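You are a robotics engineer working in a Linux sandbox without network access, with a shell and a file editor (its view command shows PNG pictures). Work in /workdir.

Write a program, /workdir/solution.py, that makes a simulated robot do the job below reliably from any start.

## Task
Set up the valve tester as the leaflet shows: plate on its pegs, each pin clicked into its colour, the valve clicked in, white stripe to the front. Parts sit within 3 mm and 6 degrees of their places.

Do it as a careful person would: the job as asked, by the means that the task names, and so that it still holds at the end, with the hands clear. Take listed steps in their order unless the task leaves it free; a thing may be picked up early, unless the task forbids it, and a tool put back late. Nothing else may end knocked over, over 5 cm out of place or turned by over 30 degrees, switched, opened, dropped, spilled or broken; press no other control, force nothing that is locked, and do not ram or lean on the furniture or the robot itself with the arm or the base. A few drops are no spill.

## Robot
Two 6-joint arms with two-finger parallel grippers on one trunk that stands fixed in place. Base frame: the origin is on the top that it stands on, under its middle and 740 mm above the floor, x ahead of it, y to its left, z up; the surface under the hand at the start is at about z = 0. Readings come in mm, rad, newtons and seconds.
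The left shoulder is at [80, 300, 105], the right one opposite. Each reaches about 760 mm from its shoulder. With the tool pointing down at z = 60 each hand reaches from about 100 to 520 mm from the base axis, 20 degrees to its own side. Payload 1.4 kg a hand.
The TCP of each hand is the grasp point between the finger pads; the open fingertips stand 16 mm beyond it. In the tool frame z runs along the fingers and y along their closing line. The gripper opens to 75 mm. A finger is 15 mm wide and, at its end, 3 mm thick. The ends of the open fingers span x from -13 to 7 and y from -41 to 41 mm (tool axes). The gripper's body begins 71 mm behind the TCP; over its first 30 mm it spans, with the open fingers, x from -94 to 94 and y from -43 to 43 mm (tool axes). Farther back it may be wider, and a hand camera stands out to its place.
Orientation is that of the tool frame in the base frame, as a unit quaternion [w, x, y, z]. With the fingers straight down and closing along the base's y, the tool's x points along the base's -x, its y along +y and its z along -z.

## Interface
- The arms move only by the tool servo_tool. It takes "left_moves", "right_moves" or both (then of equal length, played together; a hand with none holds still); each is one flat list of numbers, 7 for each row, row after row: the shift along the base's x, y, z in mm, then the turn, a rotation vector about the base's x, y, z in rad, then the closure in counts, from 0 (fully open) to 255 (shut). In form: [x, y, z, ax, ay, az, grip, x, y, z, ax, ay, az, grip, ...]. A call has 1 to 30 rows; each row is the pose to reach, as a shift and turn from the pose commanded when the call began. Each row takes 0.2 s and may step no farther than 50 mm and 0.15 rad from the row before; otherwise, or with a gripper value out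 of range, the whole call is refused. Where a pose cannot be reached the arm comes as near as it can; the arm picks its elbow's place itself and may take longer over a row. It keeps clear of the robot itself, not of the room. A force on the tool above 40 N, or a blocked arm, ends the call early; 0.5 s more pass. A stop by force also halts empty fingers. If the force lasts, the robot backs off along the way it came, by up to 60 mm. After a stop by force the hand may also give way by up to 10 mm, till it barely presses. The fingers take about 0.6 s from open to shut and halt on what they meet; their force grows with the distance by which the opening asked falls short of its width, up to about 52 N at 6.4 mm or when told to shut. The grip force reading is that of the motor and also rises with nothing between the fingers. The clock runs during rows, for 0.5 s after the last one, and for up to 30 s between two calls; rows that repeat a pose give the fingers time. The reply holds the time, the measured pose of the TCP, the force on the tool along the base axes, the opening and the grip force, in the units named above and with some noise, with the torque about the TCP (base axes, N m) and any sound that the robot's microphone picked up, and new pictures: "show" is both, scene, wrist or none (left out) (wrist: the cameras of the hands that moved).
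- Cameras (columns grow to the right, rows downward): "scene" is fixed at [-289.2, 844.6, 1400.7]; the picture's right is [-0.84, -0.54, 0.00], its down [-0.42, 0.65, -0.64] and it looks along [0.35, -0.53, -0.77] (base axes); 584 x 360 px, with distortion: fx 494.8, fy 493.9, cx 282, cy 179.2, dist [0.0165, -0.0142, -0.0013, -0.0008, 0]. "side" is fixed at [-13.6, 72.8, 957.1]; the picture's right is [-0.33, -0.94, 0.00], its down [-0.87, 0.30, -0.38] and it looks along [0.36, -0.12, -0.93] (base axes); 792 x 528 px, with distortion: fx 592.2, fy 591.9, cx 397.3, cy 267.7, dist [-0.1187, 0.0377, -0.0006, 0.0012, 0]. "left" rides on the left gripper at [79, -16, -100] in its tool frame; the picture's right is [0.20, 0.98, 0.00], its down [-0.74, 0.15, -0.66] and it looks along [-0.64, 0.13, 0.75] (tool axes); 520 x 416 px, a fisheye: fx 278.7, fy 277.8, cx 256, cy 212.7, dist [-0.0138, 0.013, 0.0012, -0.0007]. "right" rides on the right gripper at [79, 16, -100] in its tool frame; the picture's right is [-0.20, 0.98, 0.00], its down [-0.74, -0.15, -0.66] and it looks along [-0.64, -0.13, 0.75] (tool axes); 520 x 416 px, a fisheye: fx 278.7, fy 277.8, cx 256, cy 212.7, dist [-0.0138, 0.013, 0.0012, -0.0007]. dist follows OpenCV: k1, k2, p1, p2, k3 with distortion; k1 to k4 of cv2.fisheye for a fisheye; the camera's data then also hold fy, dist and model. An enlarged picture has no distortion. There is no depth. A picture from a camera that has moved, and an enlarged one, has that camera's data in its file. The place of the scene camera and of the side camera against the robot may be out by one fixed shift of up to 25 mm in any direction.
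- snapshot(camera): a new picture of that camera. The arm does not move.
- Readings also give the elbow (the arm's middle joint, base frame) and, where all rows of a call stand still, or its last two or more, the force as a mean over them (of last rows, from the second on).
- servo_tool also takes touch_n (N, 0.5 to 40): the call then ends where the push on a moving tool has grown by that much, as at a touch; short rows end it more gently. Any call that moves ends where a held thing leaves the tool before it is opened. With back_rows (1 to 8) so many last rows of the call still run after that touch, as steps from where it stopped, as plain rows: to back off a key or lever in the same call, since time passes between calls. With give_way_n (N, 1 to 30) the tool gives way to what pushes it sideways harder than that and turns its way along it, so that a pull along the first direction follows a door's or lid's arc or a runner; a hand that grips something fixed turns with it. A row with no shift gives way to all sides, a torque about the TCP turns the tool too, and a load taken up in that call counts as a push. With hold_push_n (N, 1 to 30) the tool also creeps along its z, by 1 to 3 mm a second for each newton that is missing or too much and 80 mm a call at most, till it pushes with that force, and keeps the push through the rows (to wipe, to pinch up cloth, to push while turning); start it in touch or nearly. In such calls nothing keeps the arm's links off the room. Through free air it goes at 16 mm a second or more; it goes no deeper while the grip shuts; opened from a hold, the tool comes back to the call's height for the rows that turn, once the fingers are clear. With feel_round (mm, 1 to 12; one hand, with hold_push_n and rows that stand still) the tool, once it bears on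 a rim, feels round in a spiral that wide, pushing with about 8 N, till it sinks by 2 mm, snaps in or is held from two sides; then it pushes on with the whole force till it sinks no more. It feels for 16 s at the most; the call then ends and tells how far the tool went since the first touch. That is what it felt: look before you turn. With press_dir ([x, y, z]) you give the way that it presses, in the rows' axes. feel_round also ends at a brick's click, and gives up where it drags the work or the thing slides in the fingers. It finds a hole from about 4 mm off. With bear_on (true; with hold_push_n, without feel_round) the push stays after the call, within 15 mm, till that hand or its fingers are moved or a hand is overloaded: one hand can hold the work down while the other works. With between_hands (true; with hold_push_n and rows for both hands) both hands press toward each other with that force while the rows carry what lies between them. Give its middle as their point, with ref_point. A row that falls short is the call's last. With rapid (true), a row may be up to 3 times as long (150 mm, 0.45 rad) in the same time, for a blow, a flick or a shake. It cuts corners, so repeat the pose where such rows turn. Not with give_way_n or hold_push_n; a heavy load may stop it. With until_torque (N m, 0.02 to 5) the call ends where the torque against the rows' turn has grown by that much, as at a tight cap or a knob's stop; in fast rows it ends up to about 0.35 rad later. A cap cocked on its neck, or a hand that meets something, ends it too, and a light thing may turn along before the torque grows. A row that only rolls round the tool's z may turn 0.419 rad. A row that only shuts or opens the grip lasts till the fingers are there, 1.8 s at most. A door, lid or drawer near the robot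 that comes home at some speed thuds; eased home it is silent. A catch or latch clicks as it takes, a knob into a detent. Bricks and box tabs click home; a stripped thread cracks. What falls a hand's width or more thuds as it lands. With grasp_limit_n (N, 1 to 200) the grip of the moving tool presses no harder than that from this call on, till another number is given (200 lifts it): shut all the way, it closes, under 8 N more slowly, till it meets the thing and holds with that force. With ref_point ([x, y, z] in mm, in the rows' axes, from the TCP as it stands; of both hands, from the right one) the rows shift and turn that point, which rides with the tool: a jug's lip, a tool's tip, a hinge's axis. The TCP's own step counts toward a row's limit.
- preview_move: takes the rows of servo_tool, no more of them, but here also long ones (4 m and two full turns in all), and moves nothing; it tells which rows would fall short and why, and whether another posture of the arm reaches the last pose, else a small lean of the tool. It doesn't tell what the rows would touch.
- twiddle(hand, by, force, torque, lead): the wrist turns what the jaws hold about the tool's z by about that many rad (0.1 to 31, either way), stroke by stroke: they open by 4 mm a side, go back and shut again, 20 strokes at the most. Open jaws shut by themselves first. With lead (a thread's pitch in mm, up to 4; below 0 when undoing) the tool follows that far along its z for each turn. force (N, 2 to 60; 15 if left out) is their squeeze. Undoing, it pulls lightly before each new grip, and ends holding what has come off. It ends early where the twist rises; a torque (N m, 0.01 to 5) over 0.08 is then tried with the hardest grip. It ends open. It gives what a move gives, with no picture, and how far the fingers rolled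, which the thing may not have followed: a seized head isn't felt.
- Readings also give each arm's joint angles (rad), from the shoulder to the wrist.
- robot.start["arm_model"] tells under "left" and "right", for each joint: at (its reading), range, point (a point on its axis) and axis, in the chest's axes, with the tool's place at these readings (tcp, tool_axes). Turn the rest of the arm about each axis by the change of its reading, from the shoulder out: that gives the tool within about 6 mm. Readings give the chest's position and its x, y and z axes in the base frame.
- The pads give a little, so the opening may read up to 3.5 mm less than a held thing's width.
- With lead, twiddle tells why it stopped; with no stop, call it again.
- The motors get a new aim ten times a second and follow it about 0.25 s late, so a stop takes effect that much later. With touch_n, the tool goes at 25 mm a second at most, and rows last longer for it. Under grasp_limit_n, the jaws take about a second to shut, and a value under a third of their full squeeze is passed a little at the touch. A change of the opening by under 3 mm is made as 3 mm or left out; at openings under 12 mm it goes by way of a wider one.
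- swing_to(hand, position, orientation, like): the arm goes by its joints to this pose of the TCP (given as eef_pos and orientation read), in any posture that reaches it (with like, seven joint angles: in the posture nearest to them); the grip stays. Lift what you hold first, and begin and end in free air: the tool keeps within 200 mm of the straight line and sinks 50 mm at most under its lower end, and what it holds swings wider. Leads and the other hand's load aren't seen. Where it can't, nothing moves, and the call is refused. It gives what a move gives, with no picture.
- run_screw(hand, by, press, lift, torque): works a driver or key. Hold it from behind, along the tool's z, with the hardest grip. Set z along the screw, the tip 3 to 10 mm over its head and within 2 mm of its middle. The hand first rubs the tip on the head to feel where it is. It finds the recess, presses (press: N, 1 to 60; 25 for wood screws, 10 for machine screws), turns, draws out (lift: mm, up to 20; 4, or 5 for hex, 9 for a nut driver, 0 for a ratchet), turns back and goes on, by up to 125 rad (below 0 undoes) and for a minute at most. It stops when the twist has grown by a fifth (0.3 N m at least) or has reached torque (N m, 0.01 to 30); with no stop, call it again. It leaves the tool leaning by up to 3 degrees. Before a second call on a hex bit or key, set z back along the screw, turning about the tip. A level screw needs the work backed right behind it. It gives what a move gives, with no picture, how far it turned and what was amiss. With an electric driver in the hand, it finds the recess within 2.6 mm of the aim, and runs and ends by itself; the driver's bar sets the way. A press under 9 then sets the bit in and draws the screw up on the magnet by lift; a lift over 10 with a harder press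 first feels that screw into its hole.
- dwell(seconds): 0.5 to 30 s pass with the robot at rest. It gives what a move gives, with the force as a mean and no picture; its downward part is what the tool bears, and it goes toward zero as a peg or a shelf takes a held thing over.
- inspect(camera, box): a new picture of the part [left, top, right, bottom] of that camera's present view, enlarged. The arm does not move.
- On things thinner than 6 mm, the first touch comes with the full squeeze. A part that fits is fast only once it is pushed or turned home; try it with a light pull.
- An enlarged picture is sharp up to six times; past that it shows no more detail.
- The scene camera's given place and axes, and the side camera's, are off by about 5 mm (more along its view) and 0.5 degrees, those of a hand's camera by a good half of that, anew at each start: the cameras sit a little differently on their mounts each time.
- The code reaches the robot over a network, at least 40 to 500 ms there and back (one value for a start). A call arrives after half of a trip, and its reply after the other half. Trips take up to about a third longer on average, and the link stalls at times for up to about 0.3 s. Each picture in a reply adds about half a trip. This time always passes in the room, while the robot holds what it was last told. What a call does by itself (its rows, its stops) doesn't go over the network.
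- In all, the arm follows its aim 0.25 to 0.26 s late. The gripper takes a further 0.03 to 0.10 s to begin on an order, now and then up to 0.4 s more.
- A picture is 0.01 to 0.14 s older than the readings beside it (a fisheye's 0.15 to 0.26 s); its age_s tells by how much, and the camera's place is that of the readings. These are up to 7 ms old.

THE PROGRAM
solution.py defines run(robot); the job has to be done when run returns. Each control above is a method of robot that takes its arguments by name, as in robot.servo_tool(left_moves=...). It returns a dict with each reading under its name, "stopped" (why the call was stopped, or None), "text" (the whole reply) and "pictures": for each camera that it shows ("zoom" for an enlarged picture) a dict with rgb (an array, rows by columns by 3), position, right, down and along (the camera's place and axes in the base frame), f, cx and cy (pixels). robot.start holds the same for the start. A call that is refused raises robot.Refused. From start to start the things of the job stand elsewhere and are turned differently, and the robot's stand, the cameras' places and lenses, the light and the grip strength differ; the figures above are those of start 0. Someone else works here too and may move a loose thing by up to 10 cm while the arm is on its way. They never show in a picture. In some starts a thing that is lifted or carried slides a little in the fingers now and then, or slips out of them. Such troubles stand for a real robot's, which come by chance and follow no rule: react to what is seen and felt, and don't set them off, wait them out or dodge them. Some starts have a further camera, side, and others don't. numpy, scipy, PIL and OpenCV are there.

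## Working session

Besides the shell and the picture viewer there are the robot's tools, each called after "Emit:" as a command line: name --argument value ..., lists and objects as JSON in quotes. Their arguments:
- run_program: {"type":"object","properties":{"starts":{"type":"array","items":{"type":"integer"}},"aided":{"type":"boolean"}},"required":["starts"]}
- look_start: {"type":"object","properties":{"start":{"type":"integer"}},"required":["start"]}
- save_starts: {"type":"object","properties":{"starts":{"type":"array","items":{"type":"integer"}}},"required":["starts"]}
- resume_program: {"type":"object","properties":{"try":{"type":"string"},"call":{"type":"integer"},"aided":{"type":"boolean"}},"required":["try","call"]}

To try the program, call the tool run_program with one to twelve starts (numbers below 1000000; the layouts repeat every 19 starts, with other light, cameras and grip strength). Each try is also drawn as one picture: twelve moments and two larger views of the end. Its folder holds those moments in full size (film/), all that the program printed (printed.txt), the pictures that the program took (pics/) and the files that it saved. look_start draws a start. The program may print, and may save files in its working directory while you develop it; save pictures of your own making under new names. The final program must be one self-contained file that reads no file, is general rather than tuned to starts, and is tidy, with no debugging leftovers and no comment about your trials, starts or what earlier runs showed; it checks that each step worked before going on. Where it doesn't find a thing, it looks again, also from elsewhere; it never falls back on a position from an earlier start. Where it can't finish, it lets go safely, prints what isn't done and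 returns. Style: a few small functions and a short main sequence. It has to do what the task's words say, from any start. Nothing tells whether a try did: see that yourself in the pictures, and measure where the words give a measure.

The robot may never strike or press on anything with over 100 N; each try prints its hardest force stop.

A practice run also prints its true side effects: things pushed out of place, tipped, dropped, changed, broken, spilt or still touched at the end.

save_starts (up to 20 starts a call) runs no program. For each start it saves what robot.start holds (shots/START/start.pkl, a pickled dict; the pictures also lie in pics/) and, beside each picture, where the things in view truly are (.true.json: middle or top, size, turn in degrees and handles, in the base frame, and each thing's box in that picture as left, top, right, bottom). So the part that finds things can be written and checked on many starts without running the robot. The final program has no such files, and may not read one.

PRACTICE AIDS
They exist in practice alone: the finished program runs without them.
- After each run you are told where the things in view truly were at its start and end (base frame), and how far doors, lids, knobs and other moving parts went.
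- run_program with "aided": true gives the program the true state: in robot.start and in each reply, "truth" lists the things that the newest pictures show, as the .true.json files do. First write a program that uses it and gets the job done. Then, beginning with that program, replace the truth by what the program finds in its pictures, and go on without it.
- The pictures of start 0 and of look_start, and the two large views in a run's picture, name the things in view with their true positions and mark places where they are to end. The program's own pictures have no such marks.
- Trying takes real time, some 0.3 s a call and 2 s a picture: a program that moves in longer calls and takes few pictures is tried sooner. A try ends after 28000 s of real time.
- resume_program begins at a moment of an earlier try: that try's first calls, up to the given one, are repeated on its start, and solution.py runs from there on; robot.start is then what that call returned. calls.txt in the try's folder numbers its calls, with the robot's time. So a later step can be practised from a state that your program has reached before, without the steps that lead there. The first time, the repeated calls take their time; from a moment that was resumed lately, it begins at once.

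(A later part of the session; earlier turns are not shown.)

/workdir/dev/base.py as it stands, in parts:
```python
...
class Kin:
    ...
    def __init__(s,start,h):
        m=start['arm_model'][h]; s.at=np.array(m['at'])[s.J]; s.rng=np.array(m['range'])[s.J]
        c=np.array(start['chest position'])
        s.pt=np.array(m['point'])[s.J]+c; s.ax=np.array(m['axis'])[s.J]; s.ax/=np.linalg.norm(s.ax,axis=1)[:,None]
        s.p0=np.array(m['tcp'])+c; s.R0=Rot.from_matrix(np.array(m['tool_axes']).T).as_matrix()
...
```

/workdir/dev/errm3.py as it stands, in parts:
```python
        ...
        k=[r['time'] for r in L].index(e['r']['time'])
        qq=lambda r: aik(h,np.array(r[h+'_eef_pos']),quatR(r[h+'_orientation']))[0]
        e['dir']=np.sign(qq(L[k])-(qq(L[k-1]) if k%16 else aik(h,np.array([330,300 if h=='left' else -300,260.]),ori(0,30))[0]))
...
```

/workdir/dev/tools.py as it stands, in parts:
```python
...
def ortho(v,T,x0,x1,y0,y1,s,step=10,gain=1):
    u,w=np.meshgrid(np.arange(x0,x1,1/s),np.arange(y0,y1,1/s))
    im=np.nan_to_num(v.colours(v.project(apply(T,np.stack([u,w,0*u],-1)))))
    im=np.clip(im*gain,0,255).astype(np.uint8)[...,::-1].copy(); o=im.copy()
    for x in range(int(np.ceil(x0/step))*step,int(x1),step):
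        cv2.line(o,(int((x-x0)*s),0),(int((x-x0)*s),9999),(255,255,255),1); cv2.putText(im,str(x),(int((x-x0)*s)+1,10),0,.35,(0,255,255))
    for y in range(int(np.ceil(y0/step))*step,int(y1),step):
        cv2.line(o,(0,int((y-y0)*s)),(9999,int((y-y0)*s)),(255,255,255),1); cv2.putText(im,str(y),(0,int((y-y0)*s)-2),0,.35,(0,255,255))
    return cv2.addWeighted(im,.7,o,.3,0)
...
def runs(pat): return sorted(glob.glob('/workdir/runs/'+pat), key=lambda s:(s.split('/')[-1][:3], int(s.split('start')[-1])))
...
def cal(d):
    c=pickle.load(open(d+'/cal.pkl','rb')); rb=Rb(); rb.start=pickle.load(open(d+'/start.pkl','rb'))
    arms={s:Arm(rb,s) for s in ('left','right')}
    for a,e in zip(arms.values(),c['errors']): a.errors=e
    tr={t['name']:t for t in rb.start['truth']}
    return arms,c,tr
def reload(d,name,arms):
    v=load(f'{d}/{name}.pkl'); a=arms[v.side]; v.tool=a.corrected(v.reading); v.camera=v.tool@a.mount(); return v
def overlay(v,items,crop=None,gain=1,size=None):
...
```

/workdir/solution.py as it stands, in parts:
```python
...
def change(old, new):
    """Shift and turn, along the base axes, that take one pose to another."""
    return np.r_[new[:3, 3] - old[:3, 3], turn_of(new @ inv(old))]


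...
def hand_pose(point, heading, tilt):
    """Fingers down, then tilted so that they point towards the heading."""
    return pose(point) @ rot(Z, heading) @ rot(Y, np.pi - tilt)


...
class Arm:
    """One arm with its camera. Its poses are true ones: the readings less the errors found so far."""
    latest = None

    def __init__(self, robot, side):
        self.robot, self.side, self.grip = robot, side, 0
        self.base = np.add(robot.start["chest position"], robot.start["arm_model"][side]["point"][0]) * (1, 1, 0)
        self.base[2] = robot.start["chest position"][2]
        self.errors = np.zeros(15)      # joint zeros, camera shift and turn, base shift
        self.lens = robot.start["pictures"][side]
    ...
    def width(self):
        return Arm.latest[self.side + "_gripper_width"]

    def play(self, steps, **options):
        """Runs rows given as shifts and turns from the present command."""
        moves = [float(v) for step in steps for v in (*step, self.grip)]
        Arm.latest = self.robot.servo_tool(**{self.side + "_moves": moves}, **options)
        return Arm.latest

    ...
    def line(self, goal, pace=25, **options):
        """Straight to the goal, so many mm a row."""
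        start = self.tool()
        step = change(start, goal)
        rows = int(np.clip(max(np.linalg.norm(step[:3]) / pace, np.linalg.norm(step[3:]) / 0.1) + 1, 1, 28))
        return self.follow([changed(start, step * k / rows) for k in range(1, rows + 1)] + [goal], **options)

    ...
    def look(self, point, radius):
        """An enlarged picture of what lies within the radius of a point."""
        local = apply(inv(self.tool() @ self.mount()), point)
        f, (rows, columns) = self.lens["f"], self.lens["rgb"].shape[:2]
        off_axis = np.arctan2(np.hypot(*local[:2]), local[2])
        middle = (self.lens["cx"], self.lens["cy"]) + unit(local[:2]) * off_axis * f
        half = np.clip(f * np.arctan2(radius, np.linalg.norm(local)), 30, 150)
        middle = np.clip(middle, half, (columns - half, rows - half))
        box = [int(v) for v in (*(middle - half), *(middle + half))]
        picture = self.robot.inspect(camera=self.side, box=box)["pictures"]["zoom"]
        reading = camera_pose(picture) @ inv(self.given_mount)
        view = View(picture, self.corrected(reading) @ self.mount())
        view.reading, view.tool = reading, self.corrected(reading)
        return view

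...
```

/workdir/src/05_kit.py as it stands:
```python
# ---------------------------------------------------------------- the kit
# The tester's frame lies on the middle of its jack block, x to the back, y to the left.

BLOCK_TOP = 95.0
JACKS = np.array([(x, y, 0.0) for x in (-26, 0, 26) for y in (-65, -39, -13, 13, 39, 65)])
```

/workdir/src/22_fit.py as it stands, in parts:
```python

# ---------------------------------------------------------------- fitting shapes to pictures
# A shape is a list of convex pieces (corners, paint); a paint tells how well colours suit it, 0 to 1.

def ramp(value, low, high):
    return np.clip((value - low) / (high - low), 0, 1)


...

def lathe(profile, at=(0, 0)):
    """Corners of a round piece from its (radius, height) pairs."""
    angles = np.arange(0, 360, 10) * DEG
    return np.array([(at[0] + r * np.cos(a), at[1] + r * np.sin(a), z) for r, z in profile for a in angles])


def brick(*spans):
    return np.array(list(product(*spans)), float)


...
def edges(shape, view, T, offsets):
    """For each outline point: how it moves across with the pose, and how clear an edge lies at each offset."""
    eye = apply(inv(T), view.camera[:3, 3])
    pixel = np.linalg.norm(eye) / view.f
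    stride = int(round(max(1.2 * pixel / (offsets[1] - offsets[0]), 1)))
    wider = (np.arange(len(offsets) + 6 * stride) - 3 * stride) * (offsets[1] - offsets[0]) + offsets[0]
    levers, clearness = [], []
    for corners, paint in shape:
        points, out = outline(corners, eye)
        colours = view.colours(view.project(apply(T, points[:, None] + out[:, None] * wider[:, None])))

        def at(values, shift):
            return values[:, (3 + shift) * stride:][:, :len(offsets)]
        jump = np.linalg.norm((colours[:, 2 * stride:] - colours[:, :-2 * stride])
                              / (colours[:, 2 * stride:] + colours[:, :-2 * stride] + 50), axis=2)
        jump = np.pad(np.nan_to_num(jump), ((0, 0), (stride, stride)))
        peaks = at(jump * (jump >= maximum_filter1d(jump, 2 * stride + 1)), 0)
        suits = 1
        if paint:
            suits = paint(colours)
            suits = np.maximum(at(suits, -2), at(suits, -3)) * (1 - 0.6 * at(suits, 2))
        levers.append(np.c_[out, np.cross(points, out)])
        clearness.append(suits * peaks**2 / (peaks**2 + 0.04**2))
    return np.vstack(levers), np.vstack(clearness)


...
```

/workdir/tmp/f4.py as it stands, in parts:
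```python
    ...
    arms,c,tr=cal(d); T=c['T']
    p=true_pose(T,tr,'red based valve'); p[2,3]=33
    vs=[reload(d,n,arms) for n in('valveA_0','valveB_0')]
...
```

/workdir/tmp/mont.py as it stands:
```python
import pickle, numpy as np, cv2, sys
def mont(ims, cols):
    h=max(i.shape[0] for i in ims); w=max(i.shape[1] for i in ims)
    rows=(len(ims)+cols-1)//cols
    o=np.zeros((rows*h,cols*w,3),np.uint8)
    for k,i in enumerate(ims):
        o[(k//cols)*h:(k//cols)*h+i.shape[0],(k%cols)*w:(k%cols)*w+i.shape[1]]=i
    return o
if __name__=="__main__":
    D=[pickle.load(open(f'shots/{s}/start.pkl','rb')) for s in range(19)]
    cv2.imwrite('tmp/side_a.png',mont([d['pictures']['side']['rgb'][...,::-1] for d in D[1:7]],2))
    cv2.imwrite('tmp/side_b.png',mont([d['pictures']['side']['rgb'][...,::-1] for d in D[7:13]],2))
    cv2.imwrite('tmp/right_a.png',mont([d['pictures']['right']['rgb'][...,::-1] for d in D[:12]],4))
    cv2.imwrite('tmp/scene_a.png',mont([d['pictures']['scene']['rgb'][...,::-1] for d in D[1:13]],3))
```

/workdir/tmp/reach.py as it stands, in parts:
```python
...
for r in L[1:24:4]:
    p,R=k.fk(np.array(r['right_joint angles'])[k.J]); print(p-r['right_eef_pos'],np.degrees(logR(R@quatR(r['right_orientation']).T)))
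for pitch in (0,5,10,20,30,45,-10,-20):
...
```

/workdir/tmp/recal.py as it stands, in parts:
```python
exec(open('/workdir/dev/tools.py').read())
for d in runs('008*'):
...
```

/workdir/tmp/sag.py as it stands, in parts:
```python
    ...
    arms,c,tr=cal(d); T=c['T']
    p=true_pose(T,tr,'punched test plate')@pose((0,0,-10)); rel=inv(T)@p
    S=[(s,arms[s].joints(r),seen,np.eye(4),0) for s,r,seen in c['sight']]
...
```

View /workdir/tmp/a.png

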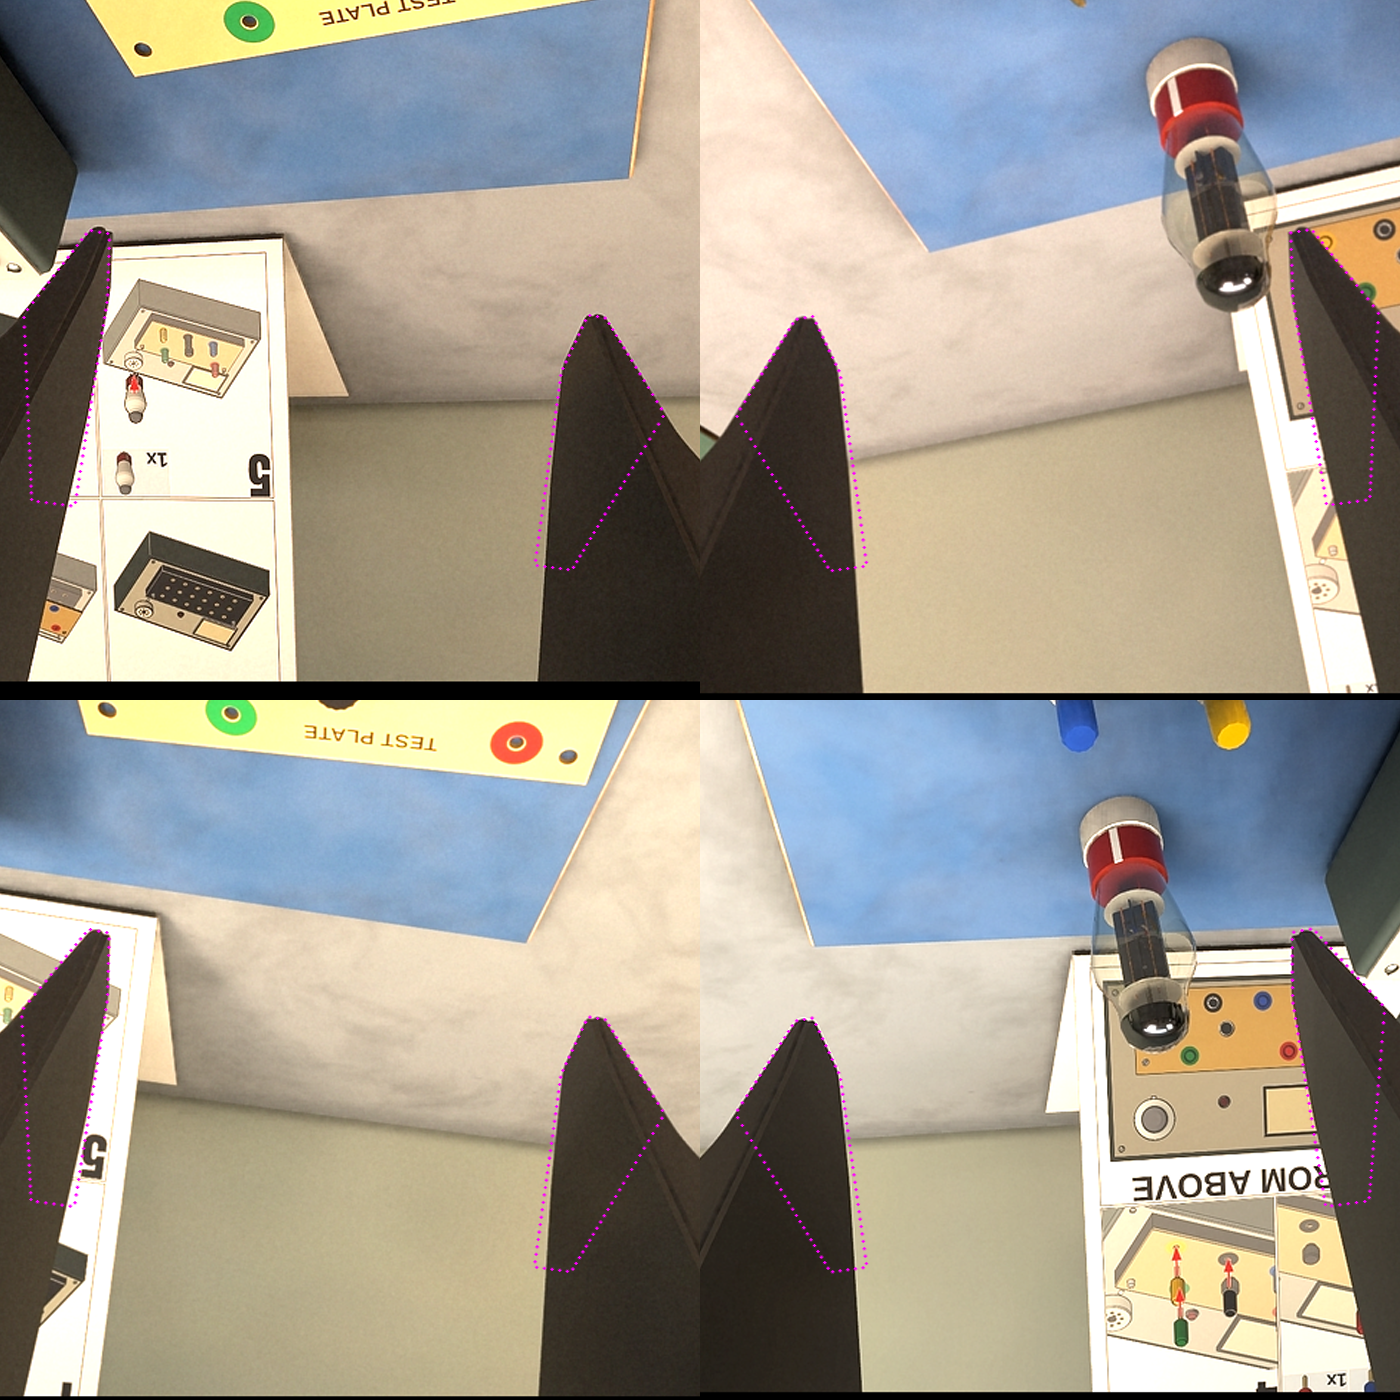

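```bash
cd /workdir && mkdir -p old && cp -r src old/src_v0 && rm src/05_kit.py src/50_tester.py && cat > src/00_head.py <<'E'
"""Sets up the valve tester: plate on its pegs, pins in their colours, valve in its socket.

The hands' cameras first study the tester's jacks, which tells where the tester stands and how far
the arms are off their readings. Each part is then found, gripped and guided in while both hands'
cameras watch it. Lengths are in mm and angles in rad; a pose is a 4 x 4 matrix, or a stack of them.
"""
from itertools import combinations, permutations, product

import cv2
import numpy as np
from scipy.ndimage import gaussian_filter, maximum_filter, maximum_filter1d
from scipy.optimize import least_squares
from scipy.spatial.transform import Rotation

X, Y, Z = np.eye(3)
DEG = np.pi / 180


class Trouble(Exception):
    """A step did not work."""

E
cat > src/10_geom.py <<'E'

# ---------------------------------------------------------------- geometry

def pose(shift=(0, 0, 0), turn=(0, 0, 0)):
    shift, turn = np.broadcast_arrays(shift, turn)
    T = np.zeros(shift.shape[:-1] + (4, 4))
    T[..., :3, :3] = Rotation.from_rotvec(np.array(turn, float).reshape(-1, 3)).as_matrix().reshape(*turn.shape, 3)
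    T[..., :3, 3], T[..., 3, 3] = shift, 1
    return T


def rot(axis, angle):
    return pose(turn=np.multiply.outer(angle, axis))


def place(T):
    return T[..., :3, 3]


def apply(T, points):
    points = np.asarray(points) @ np.swapaxes(T[..., :3, :3], -1, -2)
    return points + (place(T)[..., None, :] if points.ndim >= T.ndim > 2 else place(T))


def inv(T):
    return np.linalg.inv(T)


def length(v):
    return np.linalg.norm(v, axis=-1)


def unit(v):
    return v / (length(v)[..., None] + 1e-12)


def ramp(value, low, high):
    return np.clip((value - low) / (high - low), 0, 1)


def change(old, new):
    """Shift and turn, along the base axes, that take one pose to another."""
    turn = Rotation.from_matrix((new @ inv(old))[..., :3, :3]).as_rotvec()
    return np.concatenate([place(new) - place(old), turn], -1)


def changed(T, step):
    return pose(place(T) + step[..., :3], step[..., 3:]) @ pose(-place(T)) @ T


def raised(T, height):
    return pose(np.multiply.outer(height, Z)) @ T


def heading_of(v):
    return np.arctan2(v[..., 1], v[..., 0])


def hand_pose(point, heading, tilt):
    """Fingers down, then tilted so that they point towards the heading."""
    return pose(point) @ rot(Z, heading) @ rot(Y, np.pi - tilt)


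def every(*choices):
    """All combinations of the choices, as one array for each."""
    return np.array(list(product(*choices)), float).T


def prism(low, high, radius=0, half=(0, 0), at=(0, 0)):
    """An upright solid, a box widened by a radius, as its pose and its sizes."""
    return pose((*at, (low + high) / 2)), np.array([*half, (high - low) / 2, radius])


def placed(T, solids):
    return [(T @ middle, sizes) for middle, sizes in solids]


def gaps(points, solids):
    """How far each point is from the nearest solid."""
    nearest = np.full(points.shape[:-1], 1e3)
    for middle, sizes in solids:
        x, y, up = np.moveaxis(abs(apply(inv(middle), points)) - sizes[:3], -1, 0)
        out = np.hypot(np.maximum(x, 0), np.maximum(y, 0)) + np.minimum(np.maximum(x, y), 0) - sizes[3]
        gap = np.hypot(np.maximum(out, 0), np.maximum(up, 0)) + np.minimum(np.maximum(out, up), 0)
        nearest = np.minimum(nearest, gap)
    return nearest


def clearance(poses, balls, solids):
    """For each pose, how far its balls (x, y, z, radius) stay from the solids."""
    return (gaps(apply(poses, balls[:, :3]), solids) - balls[:, 3]).min(-1)

E
cat > src/20_view.py <<'E'

# ---------------------------------------------------------------- pictures

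class View:
    """An enlarged (pinhole) picture and the pose of its camera."""

    def __init__(self, picture, camera):
        self.rgb = np.asarray(picture["rgb"], np.float32)
        self.f, self.centre = picture["f"], np.array([picture["cx"], picture["cy"]])
        self.camera = camera

    def project(self, points):
        local = apply(inv(self.camera), points)
        return local[..., :2] / np.maximum(local[..., 2:], 1) * self.f + self.centre

    def on_level(self, pixels, z):
        rays = np.c_[(pixels - self.centre) / self.f, np.ones(len(pixels))] @ self.camera[:3, :3].T
        return place(self.camera) + rays * (z - self.camera[2, 3]) / np.minimum(rays[:, 2:], -1e-3)

    def colours(self, points):
        """The colours seen at a table of points; NaN outside the picture."""
        pixels = self.project(points).astype(np.float32)
        return cv2.remap(self.rgb, pixels, None, cv2.INTER_LINEAR, borderValue=(np.nan,) * 3)


def camera_pose(picture):
    axes = np.array([picture["right"], picture["down"], picture["along"]]).T
    return pose(picture["position"], Rotation.from_matrix(axes).as_rotvec())


def hsv(colours):
    return np.moveaxis(cv2.cvtColor(np.nan_to_num(colours) / 255, cv2.COLOR_RGB2HSV), -1, 0)


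def hue_paint(hue, leeway, saturation):
    """A paint tells how well colours suit it, from 0 to 1."""
    def paint(colours):
        h, s, v = hsv(colours)
        return (ramp(abs((h - hue + 180) % 360 - 180), 1.6 * leeway, leeway)
                * ramp(s, saturation - 0.08, saturation + 0.08) * ramp(v, 0.08, 0.14))
    return paint


def dark(colours):
    _, s, v = hsv(colours)
    return ramp(v * (1 + s), 0.5, 0.28)


def pale(colours):
    _, s, v = hsv(colours)
    return ramp(s, 0.42, 0.28) * ramp(v, 0.2, 0.35)


PAINTS = {"red": hue_paint(0, 16, 0.45), "yellow": hue_paint(47, 12, 0.62), "green": hue_paint(135, 30, 0.35),
          "blue": hue_paint(224, 10, 0.55), "black": dark}


def spots(views, paint, area, radius, most=4):
    """Where on a level table of points, 2 mm apart, the views show a patch of this paint; best first."""
    total, count = 0, 0.5
    for view in views:
        colours = view.colours(area)
        inside = np.isfinite(colours[..., 0])
        suits = np.where(inside, paint(colours), 0)
        total = total + (gaussian_filter(suits, radius / 4) - 1.3 * gaussian_filter(suits, 1.3 * radius)) * inside
        count = count + inside
    clear = total / count
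    peaks = (clear > 0.1) & (clear == maximum_filter(clear, int(1.5 * radius)))
    return area[peaks][np.argsort(-clear[peaks])][:most]

E
python3 - <<'E'
s=open('/workdir/src/22_fit.py').read()
a=s.index('def ramp'); b=s.index('def lathe')
s=s[:a]+s[b:]
s=s.replace("# A shape is a list of convex pieces (corners, paint); a paint tells how well colours suit it, 0 to 1.","# A shape is a list of convex pieces, each as its corners and its paint (or None).")
s=s.replace('''def brick(*spans):
    return np.array(list(product(*spans)), float)
''','''def brick(*spans):
    return every(*spans).T
''')
s=s.replace("view.colours(view.project(apply(T, points[:, None] + out[:, None] * wider[:, None])))","view.colours(apply(T, points[:, None] + out[:, None] * wider[:, None]))")
open('/workdir/src/22_fit.py','w').write(s)
E
cat > src/30_arm.py <<'E'

# ---------------------------------------------------------------- arms

UPPER_ARM, FOREARM, WRIST_LINK, ELBOW_CRANK = 264.0, 252.2, 74.2, 0.240
WRIST_TO_TCP = rot(Y, np.pi) @ pose((44.6, 0, 165.8))
JOINT_LIMITS = np.array([[-2.58, -1.53, 0.5, -1.53, -1.53, -2.05], [2.58, 2.05, 3.05, 1.53, 1.53, 2.05]])
ERROR_SIZES = np.r_[0.02, 0.015, 0.015, 0.05, 0.05, 0.03, 4, 4, 4, 0.006, 0.006, 0.006, 2, 2, 1]
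FINGER_TIP, FINGER_HALF = 16, 6


class Arm:
    """One arm with its camera. Its poses are true ones: the readings less the errors found so far."""
    latest = None

    def __init__(self, robot, side):
        self.robot, self.side = robot, side
        self.base = np.array(robot.start["chest position"]) + robot.start["arm_model"][side]["point"][0] * (X + Y)
        self.errors = np.zeros(15)      # joint zeros, camera shift and turn, base shift
        self.lens = robot.start["pictures"][side]
        self.grip, self.load, self.held = 0, None, None     # closure, the part held, its pose in the tool
        Arm.latest = robot.start
        self.given_mount = inv(self.reading()) @ camera_pose(self.lens)
        self.park = hand_pose((300, self.base[1], 250), 0, 30 * DEG)

    def forward(self, q):
        swing, shoulder, elbow, wrist, lean, roll = np.moveaxis(q, -1, 0)
        fore, tilt = shoulder + elbow - ELBOW_CRANK, np.pi - shoulder - elbow - wrist
        out = 20 + UPPER_ARM * np.sin(shoulder) + FOREARM * np.sin(fore) + WRIST_LINK * np.sin(tilt)
        up = UPPER_ARM * np.cos(shoulder) + FOREARM * np.cos(fore) - WRIST_LINK * np.cos(tilt)
        return (pose(self.base) @ rot(Z, swing) @ pose(np.stack([out, 0 * up, up], -1))
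                @ rot(Y, -tilt) @ rot(X, lean) @ rot(Z, roll) @ WRIST_TO_TCP)

    def joints(self, T):
        wrist = pose(-self.base) @ T @ inv(WRIST_TO_TCP)
        swing = heading_of(place(wrist))
        wrist = rot(Z, -swing) @ wrist
        tilt = np.arctan2(-wrist[..., 0, 2], wrist[..., 2, 2])
        lean = np.arcsin(np.clip(-wrist[..., 1, 2], -1, 1))
        roll = np.arctan2(wrist[..., 1, 0], wrist[..., 1, 1])
        out, up = wrist[..., 0, 3] - 20 - WRIST_LINK * np.sin(tilt), wrist[..., 2, 3] + WRIST_LINK * np.cos(tilt)
        bend = np.arccos(np.clip((out**2 + up**2 - UPPER_ARM**2 - FOREARM**2) / (2 * UPPER_ARM * FOREARM), -1, 1))
        shoulder = np.arctan2(out, up) - np.arctan2(FOREARM * np.sin(bend), UPPER_ARM + FOREARM * np.cos(bend))
        elbow = bend + ELBOW_CRANK
        return np.stack([swing, shoulder, elbow, np.pi - tilt - shoulder - elbow, lean, roll], -1)

    def slack(self, q):
        """What the joints stand off their readings: wrong zeros, and the sag under the arm's weight."""
        upper, hand = np.sin(q[..., 1:2]), np.sin(q[..., 1:4].sum(-1, keepdims=True))
        sag = upper * (0, 1.05, 0, 0, 0, 0) + hand * (0, 1.1, 0, 0.6, 0, 0) + (0, -0.9, 0.8, 0.6, 0, 0)
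        return self.errors[:6] + sag * DEG

    def true_pose(self, q):
        return pose(self.errors[12:]) @ self.forward(q + self.slack(q))

    def motor_angles(self, T):
        q = self.joints(pose(-self.errors[12:]) @ T)
        return q - self.slack(q - self.slack(q))

    def margin(self, T):
        """How far the joints stay from their ends."""
        q = self.motor_angles(T)
        return np.minimum(q - JOINT_LIMITS[0], JOINT_LIMITS[1] - q).min(-1)

    def reading(self):
        w, x, y, z = Arm.latest[self.side + "_orientation"]
        return pose(Arm.latest[self.side + "_eef_pos"], Rotation.from_quat([x, y, z, w]).as_rotvec())

    def tool(self):
        return self.true_pose(self.joints(self.reading()))

    def mount(self):
        return self.given_mount @ pose(self.errors[6:9], self.errors[9:12])

    def width(self):
        return Arm.latest[self.side + "_gripper_width"]

    def balls(self, opening):
        """The hand as balls in the tool frame; they grow away from the fingertips, to leave room there."""
        fingers = [(x, side * (opening / 2 + face * (3 + 0.15 * back)), FINGER_TIP - back, 0.03 * back)
                   for back in (0, 4, 8, 13, 19, 26, 34, 44, 58, 73) for side in (-1, 1) for face in (0, 1)
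                   for x in np.linspace(FINGER_HALF, -FINGER_HALF - 1.2 * back, 3 + int(back**0.5))]
        body = [(x, y, -77, 18) for x in (-79, -56, -33, -9) for y in (-30, 0, 30)]
        wrist = [(-45, 0, z, 36) for z in (-110, -140, -170, -200)]
        lens = place(self.given_mount)
        camera = [(*(lens + (8, 0, -12) + corner), 10) for corner in brick((-7, 7), (-7, 7), (-7, 7))]
        stalk = [(x, lens[1] * x / 80, -118, 14) for x in (0, 20, 40, 60)]
        return np.array(fingers + body + wrist + camera + stalk)

    def play(self, steps, **options):
        """Runs rows given as shifts and turns from the present command."""
        moves = [float(v) for step in steps for v in (*step, self.grip)]
        Arm.latest = self.robot.servo_tool(**{self.side + "_moves": moves}, **options)
        if Arm.latest["stopped"] and not options:
            raise Trouble(f"the {self.side} arm stopped: {Arm.latest['stopped']}")
        return Arm.latest

    def follow(self, path, **options):
        for first in range(0, len(path), 30):
            self.play(change(self.reading(), self.forward(self.motor_angles(path[first:first + 30]))), **options)

    def line(self, goal, pace=20, **options):
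        """Straight to the goal, so many mm a row."""
        start = self.tool()
        step = change(start, goal)
        rows = int(max(length(step[:3]) / pace, length(step[3:]) / 0.08)) + 1
        self.follow(changed(start, np.minimum(np.arange(1, rows + 2) / rows, 1)[:, None] * step), **options)

    def arc(self, q0, q1):
        """The poses on the way between two postures when all joints turn evenly."""
        far = length(change(self.true_pose(q0), self.true_pose(q1)) / (28, 28, 28, 0.11, 0.11, 0.11))
        rows = int(max(far, abs(q1 - q0).max() / 0.07)) + 1
        return self.true_pose(np.linspace(q0, q1, rows + 1)[1:])

    def settle(self, goal, within=1.0, tries=5):
        """Works off what the joints' friction leaves; tells whether the tool got there."""
        for attempt in range(tries):
            step = change(self.tool(), goal)
            if length(step[:3]) < within and length(step[3:]) < within * DEG:
                return True
            if attempt > 1 and length(step[:3]) > 4:
                raise Trouble(f"something blocks the {self.side} hand")
            self.follow(np.array([goal] * 3))
        return False

    def set_opening(self, width, **options):
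        self.grip = int(np.clip(round(255 * (1 - width / 75)), 0, 255))
        self.play(np.zeros((3, 6)), **options)

    def look(self, point, radius):
        """An enlarged picture of what lies within the radius of a point."""
        local = apply(inv(self.tool() @ self.mount()), point)
        f, (rows, columns) = self.lens["f"], self.lens["rgb"].shape[:2]
        middle = (self.lens["cx"], self.lens["cy"]) + unit(local[:2]) * np.arctan2(length(local[:2]), local[2]) * f
        half = np.clip(f * np.arctan2(radius, length(local)), 30, 150)
        middle = np.clip(middle, half, (columns - half, rows - half))
        box = [int(v) for v in (*(middle - half), *(middle + half))]
        picture = self.robot.inspect(camera=self.side, box=box)["pictures"]["zoom"]
        q = self.joints(camera_pose(picture) @ inv(self.given_mount))
        view = View(picture, self.true_pose(q) @ self.mount())
        view.joints, view.tool = q, self.true_pose(q)
        return view

    def watching(self, point, heading, elevation, distance, above):
        """The tool pose from which the camera sees a point at such an angle above the fingertips."""
        lens = place(self.mount())
        tool = hand_pose(point, heading, np.pi / 2 - elevation - np.arctan2(lens[0], -lens[2]) + above)
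        sight = (rot(Z, heading) @ rot(Y, elevation))[..., :3, 0]
        return pose(-sight * np.expand_dims(distance, -1) - tool[..., :3, :3] @ lens) @ tool

E
sed -i "s/def reload.*/def reload(d,name,arms):/; s/v.tool=a.corrected(v.reading)/v.tool=a.true_pose(a.joints(v.reading))/; s/v.colours(v.project(apply(T,np.stack(\[u,w,0\*u\],-1))))/v.colours(apply(T,np.stack([u,w,0*u],-1)))/" dev/tools.py
cat > tmp/t.py <<'E'
exec(open('/workdir/dev/tools.py').read())
arms,c,tr=cal(runs('008*')[0]); a=arms['right']
q=np.array([[.3,.4,1.3,1.1,.5,-1.9],[.1,.2,1.5,.8,-.3,1]]); print(a.joints(a.forward(q)), a.motor_angles(a.true_pose(q[0])), a.joints(a.reading()), Arm.latest['right_joint angles'], a.base)
print(change(a.watching(np.array([320,75,95.]),np.array([.9,1]),np.array([.7,.7]),np.array([300,300]),.3)[0],a.watching(np.array([320,75,95.]),.9,.7,300,.3)), len(a.balls(20)))
E
python3 tmp/t.py
```

```text
[[ 0.3  0.4  1.3  1.1  0.5 -1.9]
 [ 0.1  0.2  1.5  0.8 -0.3  1. ]] [ 0.3  0.4  1.3  1.1  0.5 -1.9] [ 0.01  0.45  1.29  1.42  0.01 -0.01] [0.01, 0.447, 0.0, 1.288, 1.417, 1.56, 0.009] [  60.  -300.1  105. ]
[ 0.  0.  0.  0. -0. -0.] 316
```

```bash
cd /workdir && cat > src/40_kit.py <<'E'

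# ---------------------------------------------------------------- the kit
# The tester's frame lies on the middle of its jack block, x to the back, y to the left.

BOARD, BLOCK_TOP, PANEL, CUP_TOP, HOLDER_TOP, PLATE_THICK = 11, 95, 79, 31, 27, 3
JACKS = brick((-26, 0, 26), (-65, -39, -13, 13, 39, 65), (0,))
PEGS, SOCKET_AT = ((30, -85), (30, 85)), (88, -78)
SLOTS = {"blue": (-26, 39), "red": (26, 65), "yellow": (-26, -65), "green": (26, -39), "black": (-26, -13)}
DISCS = {colour: (lathe([(9.5, PLATE_THICK)], at), PAINTS[colour]) for colour, at in SLOTS.items()}
HOLES = {colour: (lathe([(2.6, PLATE_THICK)], at), None) for colour, at in SLOTS.items()}
SOCKET = [(lathe([(17, -16), (17, -2), (16, -1)], SOCKET_AT), None), (lathe([(4.2, -1)], SOCKET_AT), dark)]
SOCKET += [(lathe([(1.55, -1)], SOCKET_AT + 8.77 * np.array([np.cos(a), np.sin(a)])), dark)
           for a in np.arange(22.5, 360, 45) * DEG]
CUP = [(lathe([(8, -20), (8, 0)]), pale), (lathe([(2.6, 0)]), None)]
TESTER_SOLIDS = [prism(-84, -13, half=(90, 125), at=(35, 0)), prism(-16, 0, half=(42, 95)),
                 prism(-16, -1, 17, at=SOCKET_AT), *(prism(0, 10, 3, at=at) for at in PEGS)]
LEAFLET_SOLID = prism(-95, 180, half=(100, 230), at=(290, 0))
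HEADINGS = np.arange(0, 360, 15) * DEG
UPRIGHT, LYING = (3, 3, 1.5, 0, 0, 0), (1.5, 4, 4, 0.2, 0, 0)


def lying(point, heading):
    """The pose of a part on its side: its z is level, its x points down."""
    return pose(point) @ rot(Z, heading) @ rot(Y, np.pi / 2)


def pinch(point, heading, tilt, below):
    """The tool pose that takes a point between the fingers, their lowest corner so far below it."""
    depth = (below - FINGER_HALF * abs(np.sin(tilt))) / np.cos(tilt)
    return hand_pose(point, heading, tilt) @ pose(np.multiply.outer(depth - FINGER_TIP, Z))


def grips_from_above(height, below, tilts, best_tilt):
    """Grips of an upright round part, in its frame, and how well each is liked."""
    heading, tilt = every(HEADINGS, tilts)
    return pinch(height * Z, heading, tilt * DEG, below), -abs(tilt - best_tilt) / 30


class Plate:
    name, goal, spins, depth = "plate", pose(), [0], 10
    thickness, opening, squeeze, push = 16, 34, 200, 0
    shape = [(brick((-42, 42), (-95, 95), (PLATE_THICK,)), None), *DISCS.values(), *HOLES.values(),
             *((lathe([(3.4, PLATE_THICK)], at), None) for at in PEGS)]
    landmark = [(lathe([(4.25, 0)], at[:2]), None) for at in JACKS] + SOCKET
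    solids = [prism(0, PLATE_THICK, half=(42, 95)), prism(0, 19, 8)]
    balls = brick(np.linspace(-42, 42, 7), np.linspace(-95, 95, 14), (1.5,), (1.5,))
    middle, size, elevation = 0, 105, 40
    in_hand = (3, 3, 2, 0.04, 0.04, 0.04)

    def guesses(self, views, area):
        for level in (BOARD, BLOCK_TOP + 3):
            seen = {colour: spots(views, PAINTS[colour], area + level * Z, 9, 3) for colour in ("red", "green", "blue")}
            for one, other in combinations(seen, 2):
                span = np.subtract(SLOTS[other], SLOTS[one])
                for a, b in product(seen[one], seen[other]):
                    if abs(length(b - a) - length(span)) < 8:
                        T = pose(a, Z * (heading_of(b - a) - heading_of(span))) @ pose(-np.r_[SLOTS[one], 0])
                        yield self.shape, T, self.spread(T)

    def spread(self, T):
        return 4, 4, 3, 0.02, 0.02, 0.04

    def shown(self, T):
        return self.shape

    def grips(self, T):
        return grips_from_above(14, 9, (0, 10, 20, 30), 20)

    def resting(self, points, headings):
        return pose(points + BOARD * Z) @ rot(Z, headings)


class Pin:
    spins, depth = HEADINGS, 19
    thickness, opening, squeeze, push = 12, 21, 200, 25
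    solids = [prism(0, 24, 6), prism(-19, 0, 2)]
    balls = np.array([(0, 0, z, 6 if z > 0 else 2) for z in (-17, -11, -5, 5, 12, 19)])
    middle, size, elevation = 0, 30, 25
    in_hand = (2, 2, 2, 0.05, 0.05, 0)

    def __init__(self, colour):
        self.name, self.paint, self.goal = colour + " pin", PAINTS[colour], pose((*SLOTS[colour], PLATE_THICK))
        self.shape = [(lathe([(6, 0), (6, 22), (5, 24)]), self.paint), (lathe([(2, 0), (2, -17), (0.6, -19)]), None)]
        self.landmark = [DISCS[colour], HOLES[colour]]

    def guesses(self, views, area):
        for point in spots(views, self.paint, area + (CUP_TOP + 12) * Z, 7, 3):
            T = pose(point - 12 * Z)
            yield self.shown(T), T, UPRIGHT
        for level in (BOARD, PANEL, BLOCK_TOP + PLATE_THICK):
            for point, heading in product(spots(views, self.paint, area + (level + 6) * Z, 7, 3), HEADINGS[::2]):
                yield self.shape, lying(point, heading) @ pose(-12 * Z), LYING

    def spread(self, T):
        return UPRIGHT if T[2, 2] > 0.7 else LYING

    def shown(self, T):
        return self.shape[:1] + CUP[:1] * (T[2, 3] < PANEL) if T[2, 2] > 0.7 else self.shape

    def grips(self, T):
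        if T[2, 2] > 0.7:
            return grips_from_above(12, 9, (15, 25, 35, 45), 25)
        along, heading, tilt = every((-13, -8, 9, 13, 17, 21, 24), (0, np.pi), (-33, -15, 0, 15, 30))
        grips = inv(lying((0, 0, 0), 0)) @ pinch(np.outer(along, X), heading, tilt * DEG, 5)
        return grips, -abs(along - 9) / 20 - abs(tilt) / 100

    def resting(self, points, headings):
        return lying(points + (BOARD + 6) * Z, headings)


class Valve:
    name, goal, spins, depth = "valve", pose((*SOCKET_AT, -1)), [0], 15
    thickness, opening, squeeze, push = 27, 55, 200, 25
    shape = [(lathe([(15.7, 0), (15.7, 20)]), PAINTS["red"]), (brick((-16.2,), (-1.7, 1.7), (0, 19)), pale),
             (lathe([(14, 22), (20.3, 52), (20.3, 60), (13.5, 75)]), None),
             (lathe([(13.1 * np.cos(a), 84 + 10.5 * np.sin(a)) for a in np.linspace(0, 1.5, 6)]), dark)]
    landmark = SOCKET
    solids = [prism(-16, 20, 17), prism(20, 94, 21)]
    balls = np.array([(0, 0, z, r) for z, r in ((-11, 4), (-4, 10), (10, 17), (30, 18), (55, 21), (80, 15))])
    middle, size, elevation = 25, 60, 22
    in_hand = (3, 3, 3, 0.04, 0.04, 0.06)

    def guesses(self, views, area):
        for point, heading in product(spots(views, PAINTS["red"], area + (HOLDER_TOP + 10) * Z, 16, 2), HEADINGS):
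            T = pose(point - 10 * Z, heading * Z)
            yield self.shape, T, self.spread(T)

    def spread(self, T):
        return 5, 5, 2, 0.04, 0.04, 0.15

    def shown(self, T):
        return self.shape

    def grips(self, T):
        return grips_from_above(83, 8, (20, 30, 40), 30)

    def resting(self, points, headings):
        return pose(points + BOARD * Z) @ rot(Z, headings)

E
cat > src/50_tester.py <<'E'

# ---------------------------------------------------------------- the tester and the arms' errors

def jack_spots(view):
    """Middles of the bright brass rings on a dark ground."""
    light = view.rgb[..., :2].mean(2)
    ground = cv2.medianBlur(light.astype(np.uint8), 21).astype(np.float32)
    rise = np.clip((light - ground) / (0.6 * ground + 25), 0, 1)
    brass = (rise > 0.5) & (view.rgb[..., 2] < 0.85 * view.rgb[..., 0]) & (ground < 140)
    found = []
    for border in cv2.findContours(brass.astype(np.uint8), cv2.RETR_EXTERNAL, cv2.CHAIN_APPROX_NONE)[0]:
        hull = cv2.convexHull(border)
        if 15 < cv2.contourArea(hull) < 3000:
            disc = cv2.fillConvexPoly(np.zeros_like(light), hull, 1)
            m = cv2.moments(np.maximum(cv2.dilate(disc, None) * rise, cv2.erode(disc, None)))
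            found.append((m["m10"] / m["m00"], m["m01"] / m["m00"]))
    return np.array(found).reshape(-1, 2)


def match_jacks(points):
    """For each jack the index of its point, or -1; the points lie roughly as seen from above."""
    best, grid = np.full(len(JACKS), -1), JACKS[:, :2].copy()
    for middle in points:
        for a, b in permutations(points[abs(length(points - middle) - 26) < 8], 2):
            axes = np.array([a - middle, b - middle]) / 26
            if np.linalg.det(axes) < 0.6 or axes[1, 1] < 0.3:
                continue
            guess = middle + (grid - (0, 13)) @ axes
            for tolerance in (6, 4, 2):
                misses = length(guess[:, None] - points)
                hit = misses.min(1) < tolerance
                warp = cv2.findHomography(grid[hit], points[misses.argmin(1)[hit]])[0] if hit.sum() > 8 else None
                if warp is None:
                    break
                guess = cv2.perspectiveTransform(grid[None], warp)[0]
            else:
                if hit.sum() > (best >= 0).sum():
                    best = np.where(hit, misses.argmin(1), -1)
    return best


def find_jacks(view):
    """The tester's pose as this view has it and how many jacks bear that out; None and 0 without any."""
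    pixels = jack_spots(view)
    points = view.on_level(pixels, BLOCK_TOP)[:, :2]
    index = match_jacks(points)
    seen = index >= 0
    if not seen.any():
        return None, 0
    (cos, _, x), (sin, _, y) = cv2.estimateAffinePartial2D(JACKS[seen, :2], points[index[seen]], method=cv2.LMEDS)[0]
    guess = pose((x, y, BLOCK_TOP), Z * np.arctan2(sin, cos))
    best = least_squares(lambda s: (view.project(apply(changed(guess, s), JACKS[seen])) - pixels[index[seen]]).ravel(),
                         np.zeros(6), x_scale=(1, 1, 1, 0.01, 0.01, 0.01), loss="soft_l1", f_scale=0.2)
    return changed(guess, best.x), (length(best.fun.reshape(-1, 2)) < 1).sum()


def calibrate(sightings, tester):
    """Finds the errors that make each arm's sightings (joints, tester in the camera) agree; returns the tester."""
    def take(values):
        for arm, errors in zip(sightings, values[3:].reshape(len(sightings), -1)):
            arm.errors = errors * ERROR_SIZES
        return pose((*values[:2], BLOCK_TOP), Z * values[2])

    def misfit(values):
        T = take(values)
        misses = [change(T, arm.true_pose(np.array(q)) @ arm.mount() @ np.array(seen))
                  for arm, (q, seen) in ((arm, zip(*pairs)) for arm, pairs in sightings.items())]
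        return np.r_[(np.vstack(misses) / (0.8, 0.8, 0.8, 0.003, 0.003, 0.003)).ravel(), values[3:]]

    start = np.r_[tester[:2, 3], heading_of(tester[:, 0]), np.ravel([arm.errors / ERROR_SIZES for arm in sightings])]
    return take(least_squares(misfit, start, loss="soft_l1", f_scale=2).x)

E
cat > tmp/t.py <<'E'
exec(open('/workdir/dev/tools.py').read())
import time
for d in runs('008*'):
    if not os.path.exists(d+'/cal.pkl'): continue
    arms,c,tr=cal(d); T=c['T']; t0=time.time()
    print(d[-4:],[int(find_jacks(reload(d,f'cal_{s}{i}_0',arms))[1]) for s in arms for i in range(6) if os.path.exists(f'{d}/cal_{s}{i}_0.pkl')],round(time.time()-t0,1),end=' ')
    t0=time.time()
    S={a:[(a.joints(r),t) for s,r,t in c['sight'] if s==a.side] for a in arms.values()}
    for a in S: a.errors=np.zeros(15)
    print(change(T,calibrate(S,T))[:3],round(time.time()-t0,1))
    parts=[Plate()]+[Pin(k) for k in SLOTS]+[Valve()]
    for part in parts:
        side='left' if part.name=='plate' else 'right'; sg=1 if side=='left' else -1
        vs=[reload(d,f'sur_{side}{w}_0',arms) for w in 'AB']
        area=apply(raised(T,-BLOCK_TOP),np.stack(np.meshgrid(np.arange(-130,180,2.),sg*np.arange(100,400,2.),[0],indexing='ij'),-1)[:,:,0])
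        t0=time.time(); G=list(part.guesses(vs,area))
        res=sorted(((sc,q) for q,sc in (fit(sh,vs,g,sp,9) for sh,g,sp in G)),key=lambda t:-t[0])
        name={'plate':'punched test plate','valve':'red based valve'}.get(part.name,part.name); tp=true_pose(T,tr,name)
        q=res[0][1]; other=[sc for sc,r in res if length(change(q,r)/(4,4,4,.2,.2,.2))>1]
        mid=apply(q,(0,0,{'plate':9.5,'valve':39.5}.get(part.name,2.5)))
        print(f'    {part.name[:5]} n{len(G)} {time.time()-t0:.1f}s {res[0][0]:.2f}/{other[0] if other else 0:.2f} {"L" if q[2,2]<.5 else "U"}{(mid-tp[:3,3]).round()}'.replace('.]',']').replace('. ',' '),end='')
    print()
E
python3 tmp/t.py
```

```text
art1 [18, 18, 18, 18, 17, 18, 18, 18, 18, 18, 17, 16] 1.0 [-0.  0.  0.] 0.2
    plate n4 0.7s 0.41/0.06 U[ 0  1 -2]Traceback (most recent call last):
  File "/workdir/tmp/t.py", line 16, in <module>
    t0=time.time(); G=list(part.guesses(vs,area))
                      ~~~~^^^^^^^^^^^^^^^^^^^^^^^
  File "<string>", line 507, in guesses
  File "<string>", line 516, in shown
TypeError: can't multiply sequence by non-int of type 'numpy.bool'
```

```bash
cd /workdir && python3 - <<'E'
s=open('src/40_kit.py').read()
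s=s.replace("""        return self.shape[:1] + CUP[:1] * (T[2, 3] < PANEL) if T[2, 2] > 0.7 else self.shape
""","""        if T[2, 2] < 0.7:
            return self.shape
        return self.shape[:1] + (CUP[:1] if T[2, 3] < PANEL else [])
""")
open('src/40_kit.py','w').write(s)
E
python3 tmp/t.py
```

```text
art1 [18, 18, 18, 18, 17, 18, 18, 18, 18, 18, 17, 16] 1.1 [-0.  0.  0.] 0.4
    plate n4 0.8s 0.41/0.06 U[ 0  1 -2]    blue  n61 1.9s 0.33/0.30 L[ 3  2 -0]    red p n110 3.3s 0.35/0.26 U[ 2  1 -0]    yello n85 2.4s 0.35/0.31 L[ 2  1 -0]    green n73 2.4s 0.37/0.36 L[ 5  6 -0]    black n111 2.2s 0.28/0.26 U[ 2  1 -0]    valve n48 3.2s 0.39/0.35 U[1 1 1]
art2 [17, 18, 18, 18, 17, 18, 18, 18, 18, 18, 17, 18] 1.3 [-0.  0.  0.] 0.5
    plate n4 0.6s 0.59/0.05 U[ 5  1 -2]    blue  n49 1.3s 0.37/0.21 L[ 3 -2 -1]    red p n98 2.7s 0.30/0.25 U[ 3 -2 -1]    yello n85 2.4s 0.27/0.18 U[ 3 -2 -1]    green n73 2.4s 0.43/0.43 L[ 3 -3 -1]    black n111 2.3s 0.38/0.26 L[ 0 -0 -0]    valve n48 2.3s 0.34/0.33 U[ 2 -6 -3]
art3 [18, 18, 18, 18, 17, 18, 18, 18, 18, 18, 17, 18] 1.1 [0. 0. 0.] 0.3
    plate n5 0.9s 0.45/0.07 U[ 2  1 -3]    blue  n73 2.3s 0.28/0.19 U[ 3 -1 -1]    red p n98 2.8s 0.32/0.26 U[ 2 -2 -1]    yello n85 2.1s 0.30/0.22 U[ 2 -1 -1]    green n85 2.4s 0.32/0.16 U[ 2 -1 -1]    black n111 3.3s 0.34/0.29 L[ 7 -2 -0]    valve n48 3.4s 0.26/0.26 U[ 0 -0 -2]
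art4 [18, 18, 18, 18, 17, 16, 18, 18, 18, 18, 17, 18] 1.0 [-0.  0.  0.] 0.5
    plate n3 0.5s 0.48/0.00 U[ 3  1 -2]    blue  n73 2.3s 0.24/0.17 U[ 1 -1 -1]    red p n98 3.0s 0.30/0.30 U[-0 -2 -1]    yello n87 2.4s 0.29/0.21 U[ 0 -1 -1]    green n86 2.4s 0.50/0.36 L[-0 -2 -2]    black n111 2.0s 0.26/0.22 U[ 0 -2 -1]    valve n48 2.4s 0.27/0.27 U[-2 -1 -3]
rt25 [18, 18, 18, 18, 17, 18, 18, 18, 18, 18, 17, 18] 1.0 [0. 0. 0.] 0.5
    plate n4 0.7s 0.56/0.08 U[ 4  2 -2]    blue  n62 1.9s 0.39/0.22 L[ 9 -5 -0]    red p n110 3.3s 0.38/0.22 U[ 4 -1 -1]    yello n97 2.9s 0.36/0.20 U[ 4 -0 -1]    green n85 2.5s 0.33/0.15 U[ 4 -0 -1]    black n111 2.3s 0.33/0.28 U[ 4 -0 -0]    valve n48 3.0s 0.37/0.33 U[ 3  0 -1]
rt26 [18, 18, 18, 18, 17, 18, 18, 18, 18, 18, 17, 18] 1.0 [-0. -0.  0.] 0.7
    plate n3 0.5s 0.51/0.00 U[ 3  2 -3]    blue  n73 1.8s 0.35/0.17 U[ 4 -0 -1]    red p n98 2.0s 0.40/0.25 U[ 3 -0 -1]    yello n85 1.7s 0.53/0.38 L[ 3 -1 -1]    green n73 1.7s 0.31/0.17 U[ 3  0 -1]    black n111 2.6s 0.33/0.22 U[ 4 -0 -0]    valve n48 2.3s 0.35/0.33 U[ 3  0 -1]
rt28 [18, 13, 13, 18, 18, 18, 18, 18, 18, 18, 17, 18] 0.7 [0. 0. 0.] 0.3
    plate n3 0.4s 0.27/0.00 U[ 7 -3  3]    blue  n73 1.4s 0.32/0.19 U[ 5 -2 -1]    red p n110 2.1s 0.33/0.25 U[ 5 -2 -1]    yello n86 1.8s 0.27/0.22 U[ 6 -3 -1]    green n85 1.8s 0.47/0.35 L[ 6 -3 -0]    black n111 2.3s 0.30/0.27 U[ 5 -3 -1]    valve n48 3.4s 0.34/0.33 U[ 5 -2 -1]
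rt48 [18, 18, 18, 18, 17, 18, 18, 18, 18, 18, 17, 18] 0.8 [-0.  0.  0.] 0.3
    plate n4 0.7s 0.56/0.05 U[ 3  2 -2]    blue  n74 1.7s 0.42/0.37 L[ 3 -2 -0]    red p n98 2.7s 0.46/0.39 L[ 2 -3 -1]    yello n86 2.1s 0.29/0.19 U[ 2 -2 -1]    green n85 1.8s 0.38/0.16 U[ 2 -2 -1]    black n111 2.1s 0.38/0.24 U[ 3 -2 -1]    valve n48 2.2s 0.31/0.29 U[ 2 -1 -2]
rt51 [18, 18, 18, 18, 17, 18, 18, 18, 18, 18, 17, 18] 0.9 [-0. -0.  0.] 0.4
    plate n5 0.6s 0.55/0.06 U[ 1  1 -3]    blue  n73 1.9s 0.26/0.18 U[ 1 -1 -1]    red p n98 2.3s 0.31/0.26 U[ 1 -1 -0]    yello n85 1.7s 0.33/0.20 U[ 1 -0 -1]    green n85 2.2s 0.37/0.17 U[ 0 -0 -0]    black n111 2.7s 0.34/0.29 L[ 2 -2 -1]    valve n48 2.3s 0.27/0.26 U[-3  1 -1]
rt52 [18, 18, 18, 18, 17, 18, 18, 18, 18, 18, 17, 18] 0.7 [0. 0. 0.] 0.3
    plate n4 0.5s 0.54/0.07 U[ 2  3 -2]    blue  n73 1.6s 0.41/0.16 U[ 5 -1 -1]    red p n98 2.8s 0.41/0.24 U[ 5 -1 -1]    yello n97 3.0s 0.48/0.22 U[ 5 -1 -1]    green n85 2.1s 0.34/0.33 L[ 4 -2 -0]    black n111 2.2s 0.24/0.24 L[103  55  67]    valve n48 2.6s 0.34/0.29 U[ 5 -1 -1]
rt72 [18, 18, 18, 18, 17, 18, 18, 18, 18, 18, 17, 18] 1.0 [-0.  0.  0.] 0.5
    plate n3 0.6s 0.52/0.00 U[ 3  0 -1]    blue  n73 1.7s 0.32/0.17 U[ 5 -2 -1]    red p n98 2.6s 0.37/0.25 U[ 4 -2 -1]    yello n85 1.9s 0.48/0.37 L[ 5 -2 -1]    green n85 2.1s 0.34/0.17 U[ 5 -2 -1]    black n111 3.3s 0.32/0.25 U[ 4 -2 -0]    valve n48 3.0s 0.32/0.30 U[ 4 -1 -1]
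```

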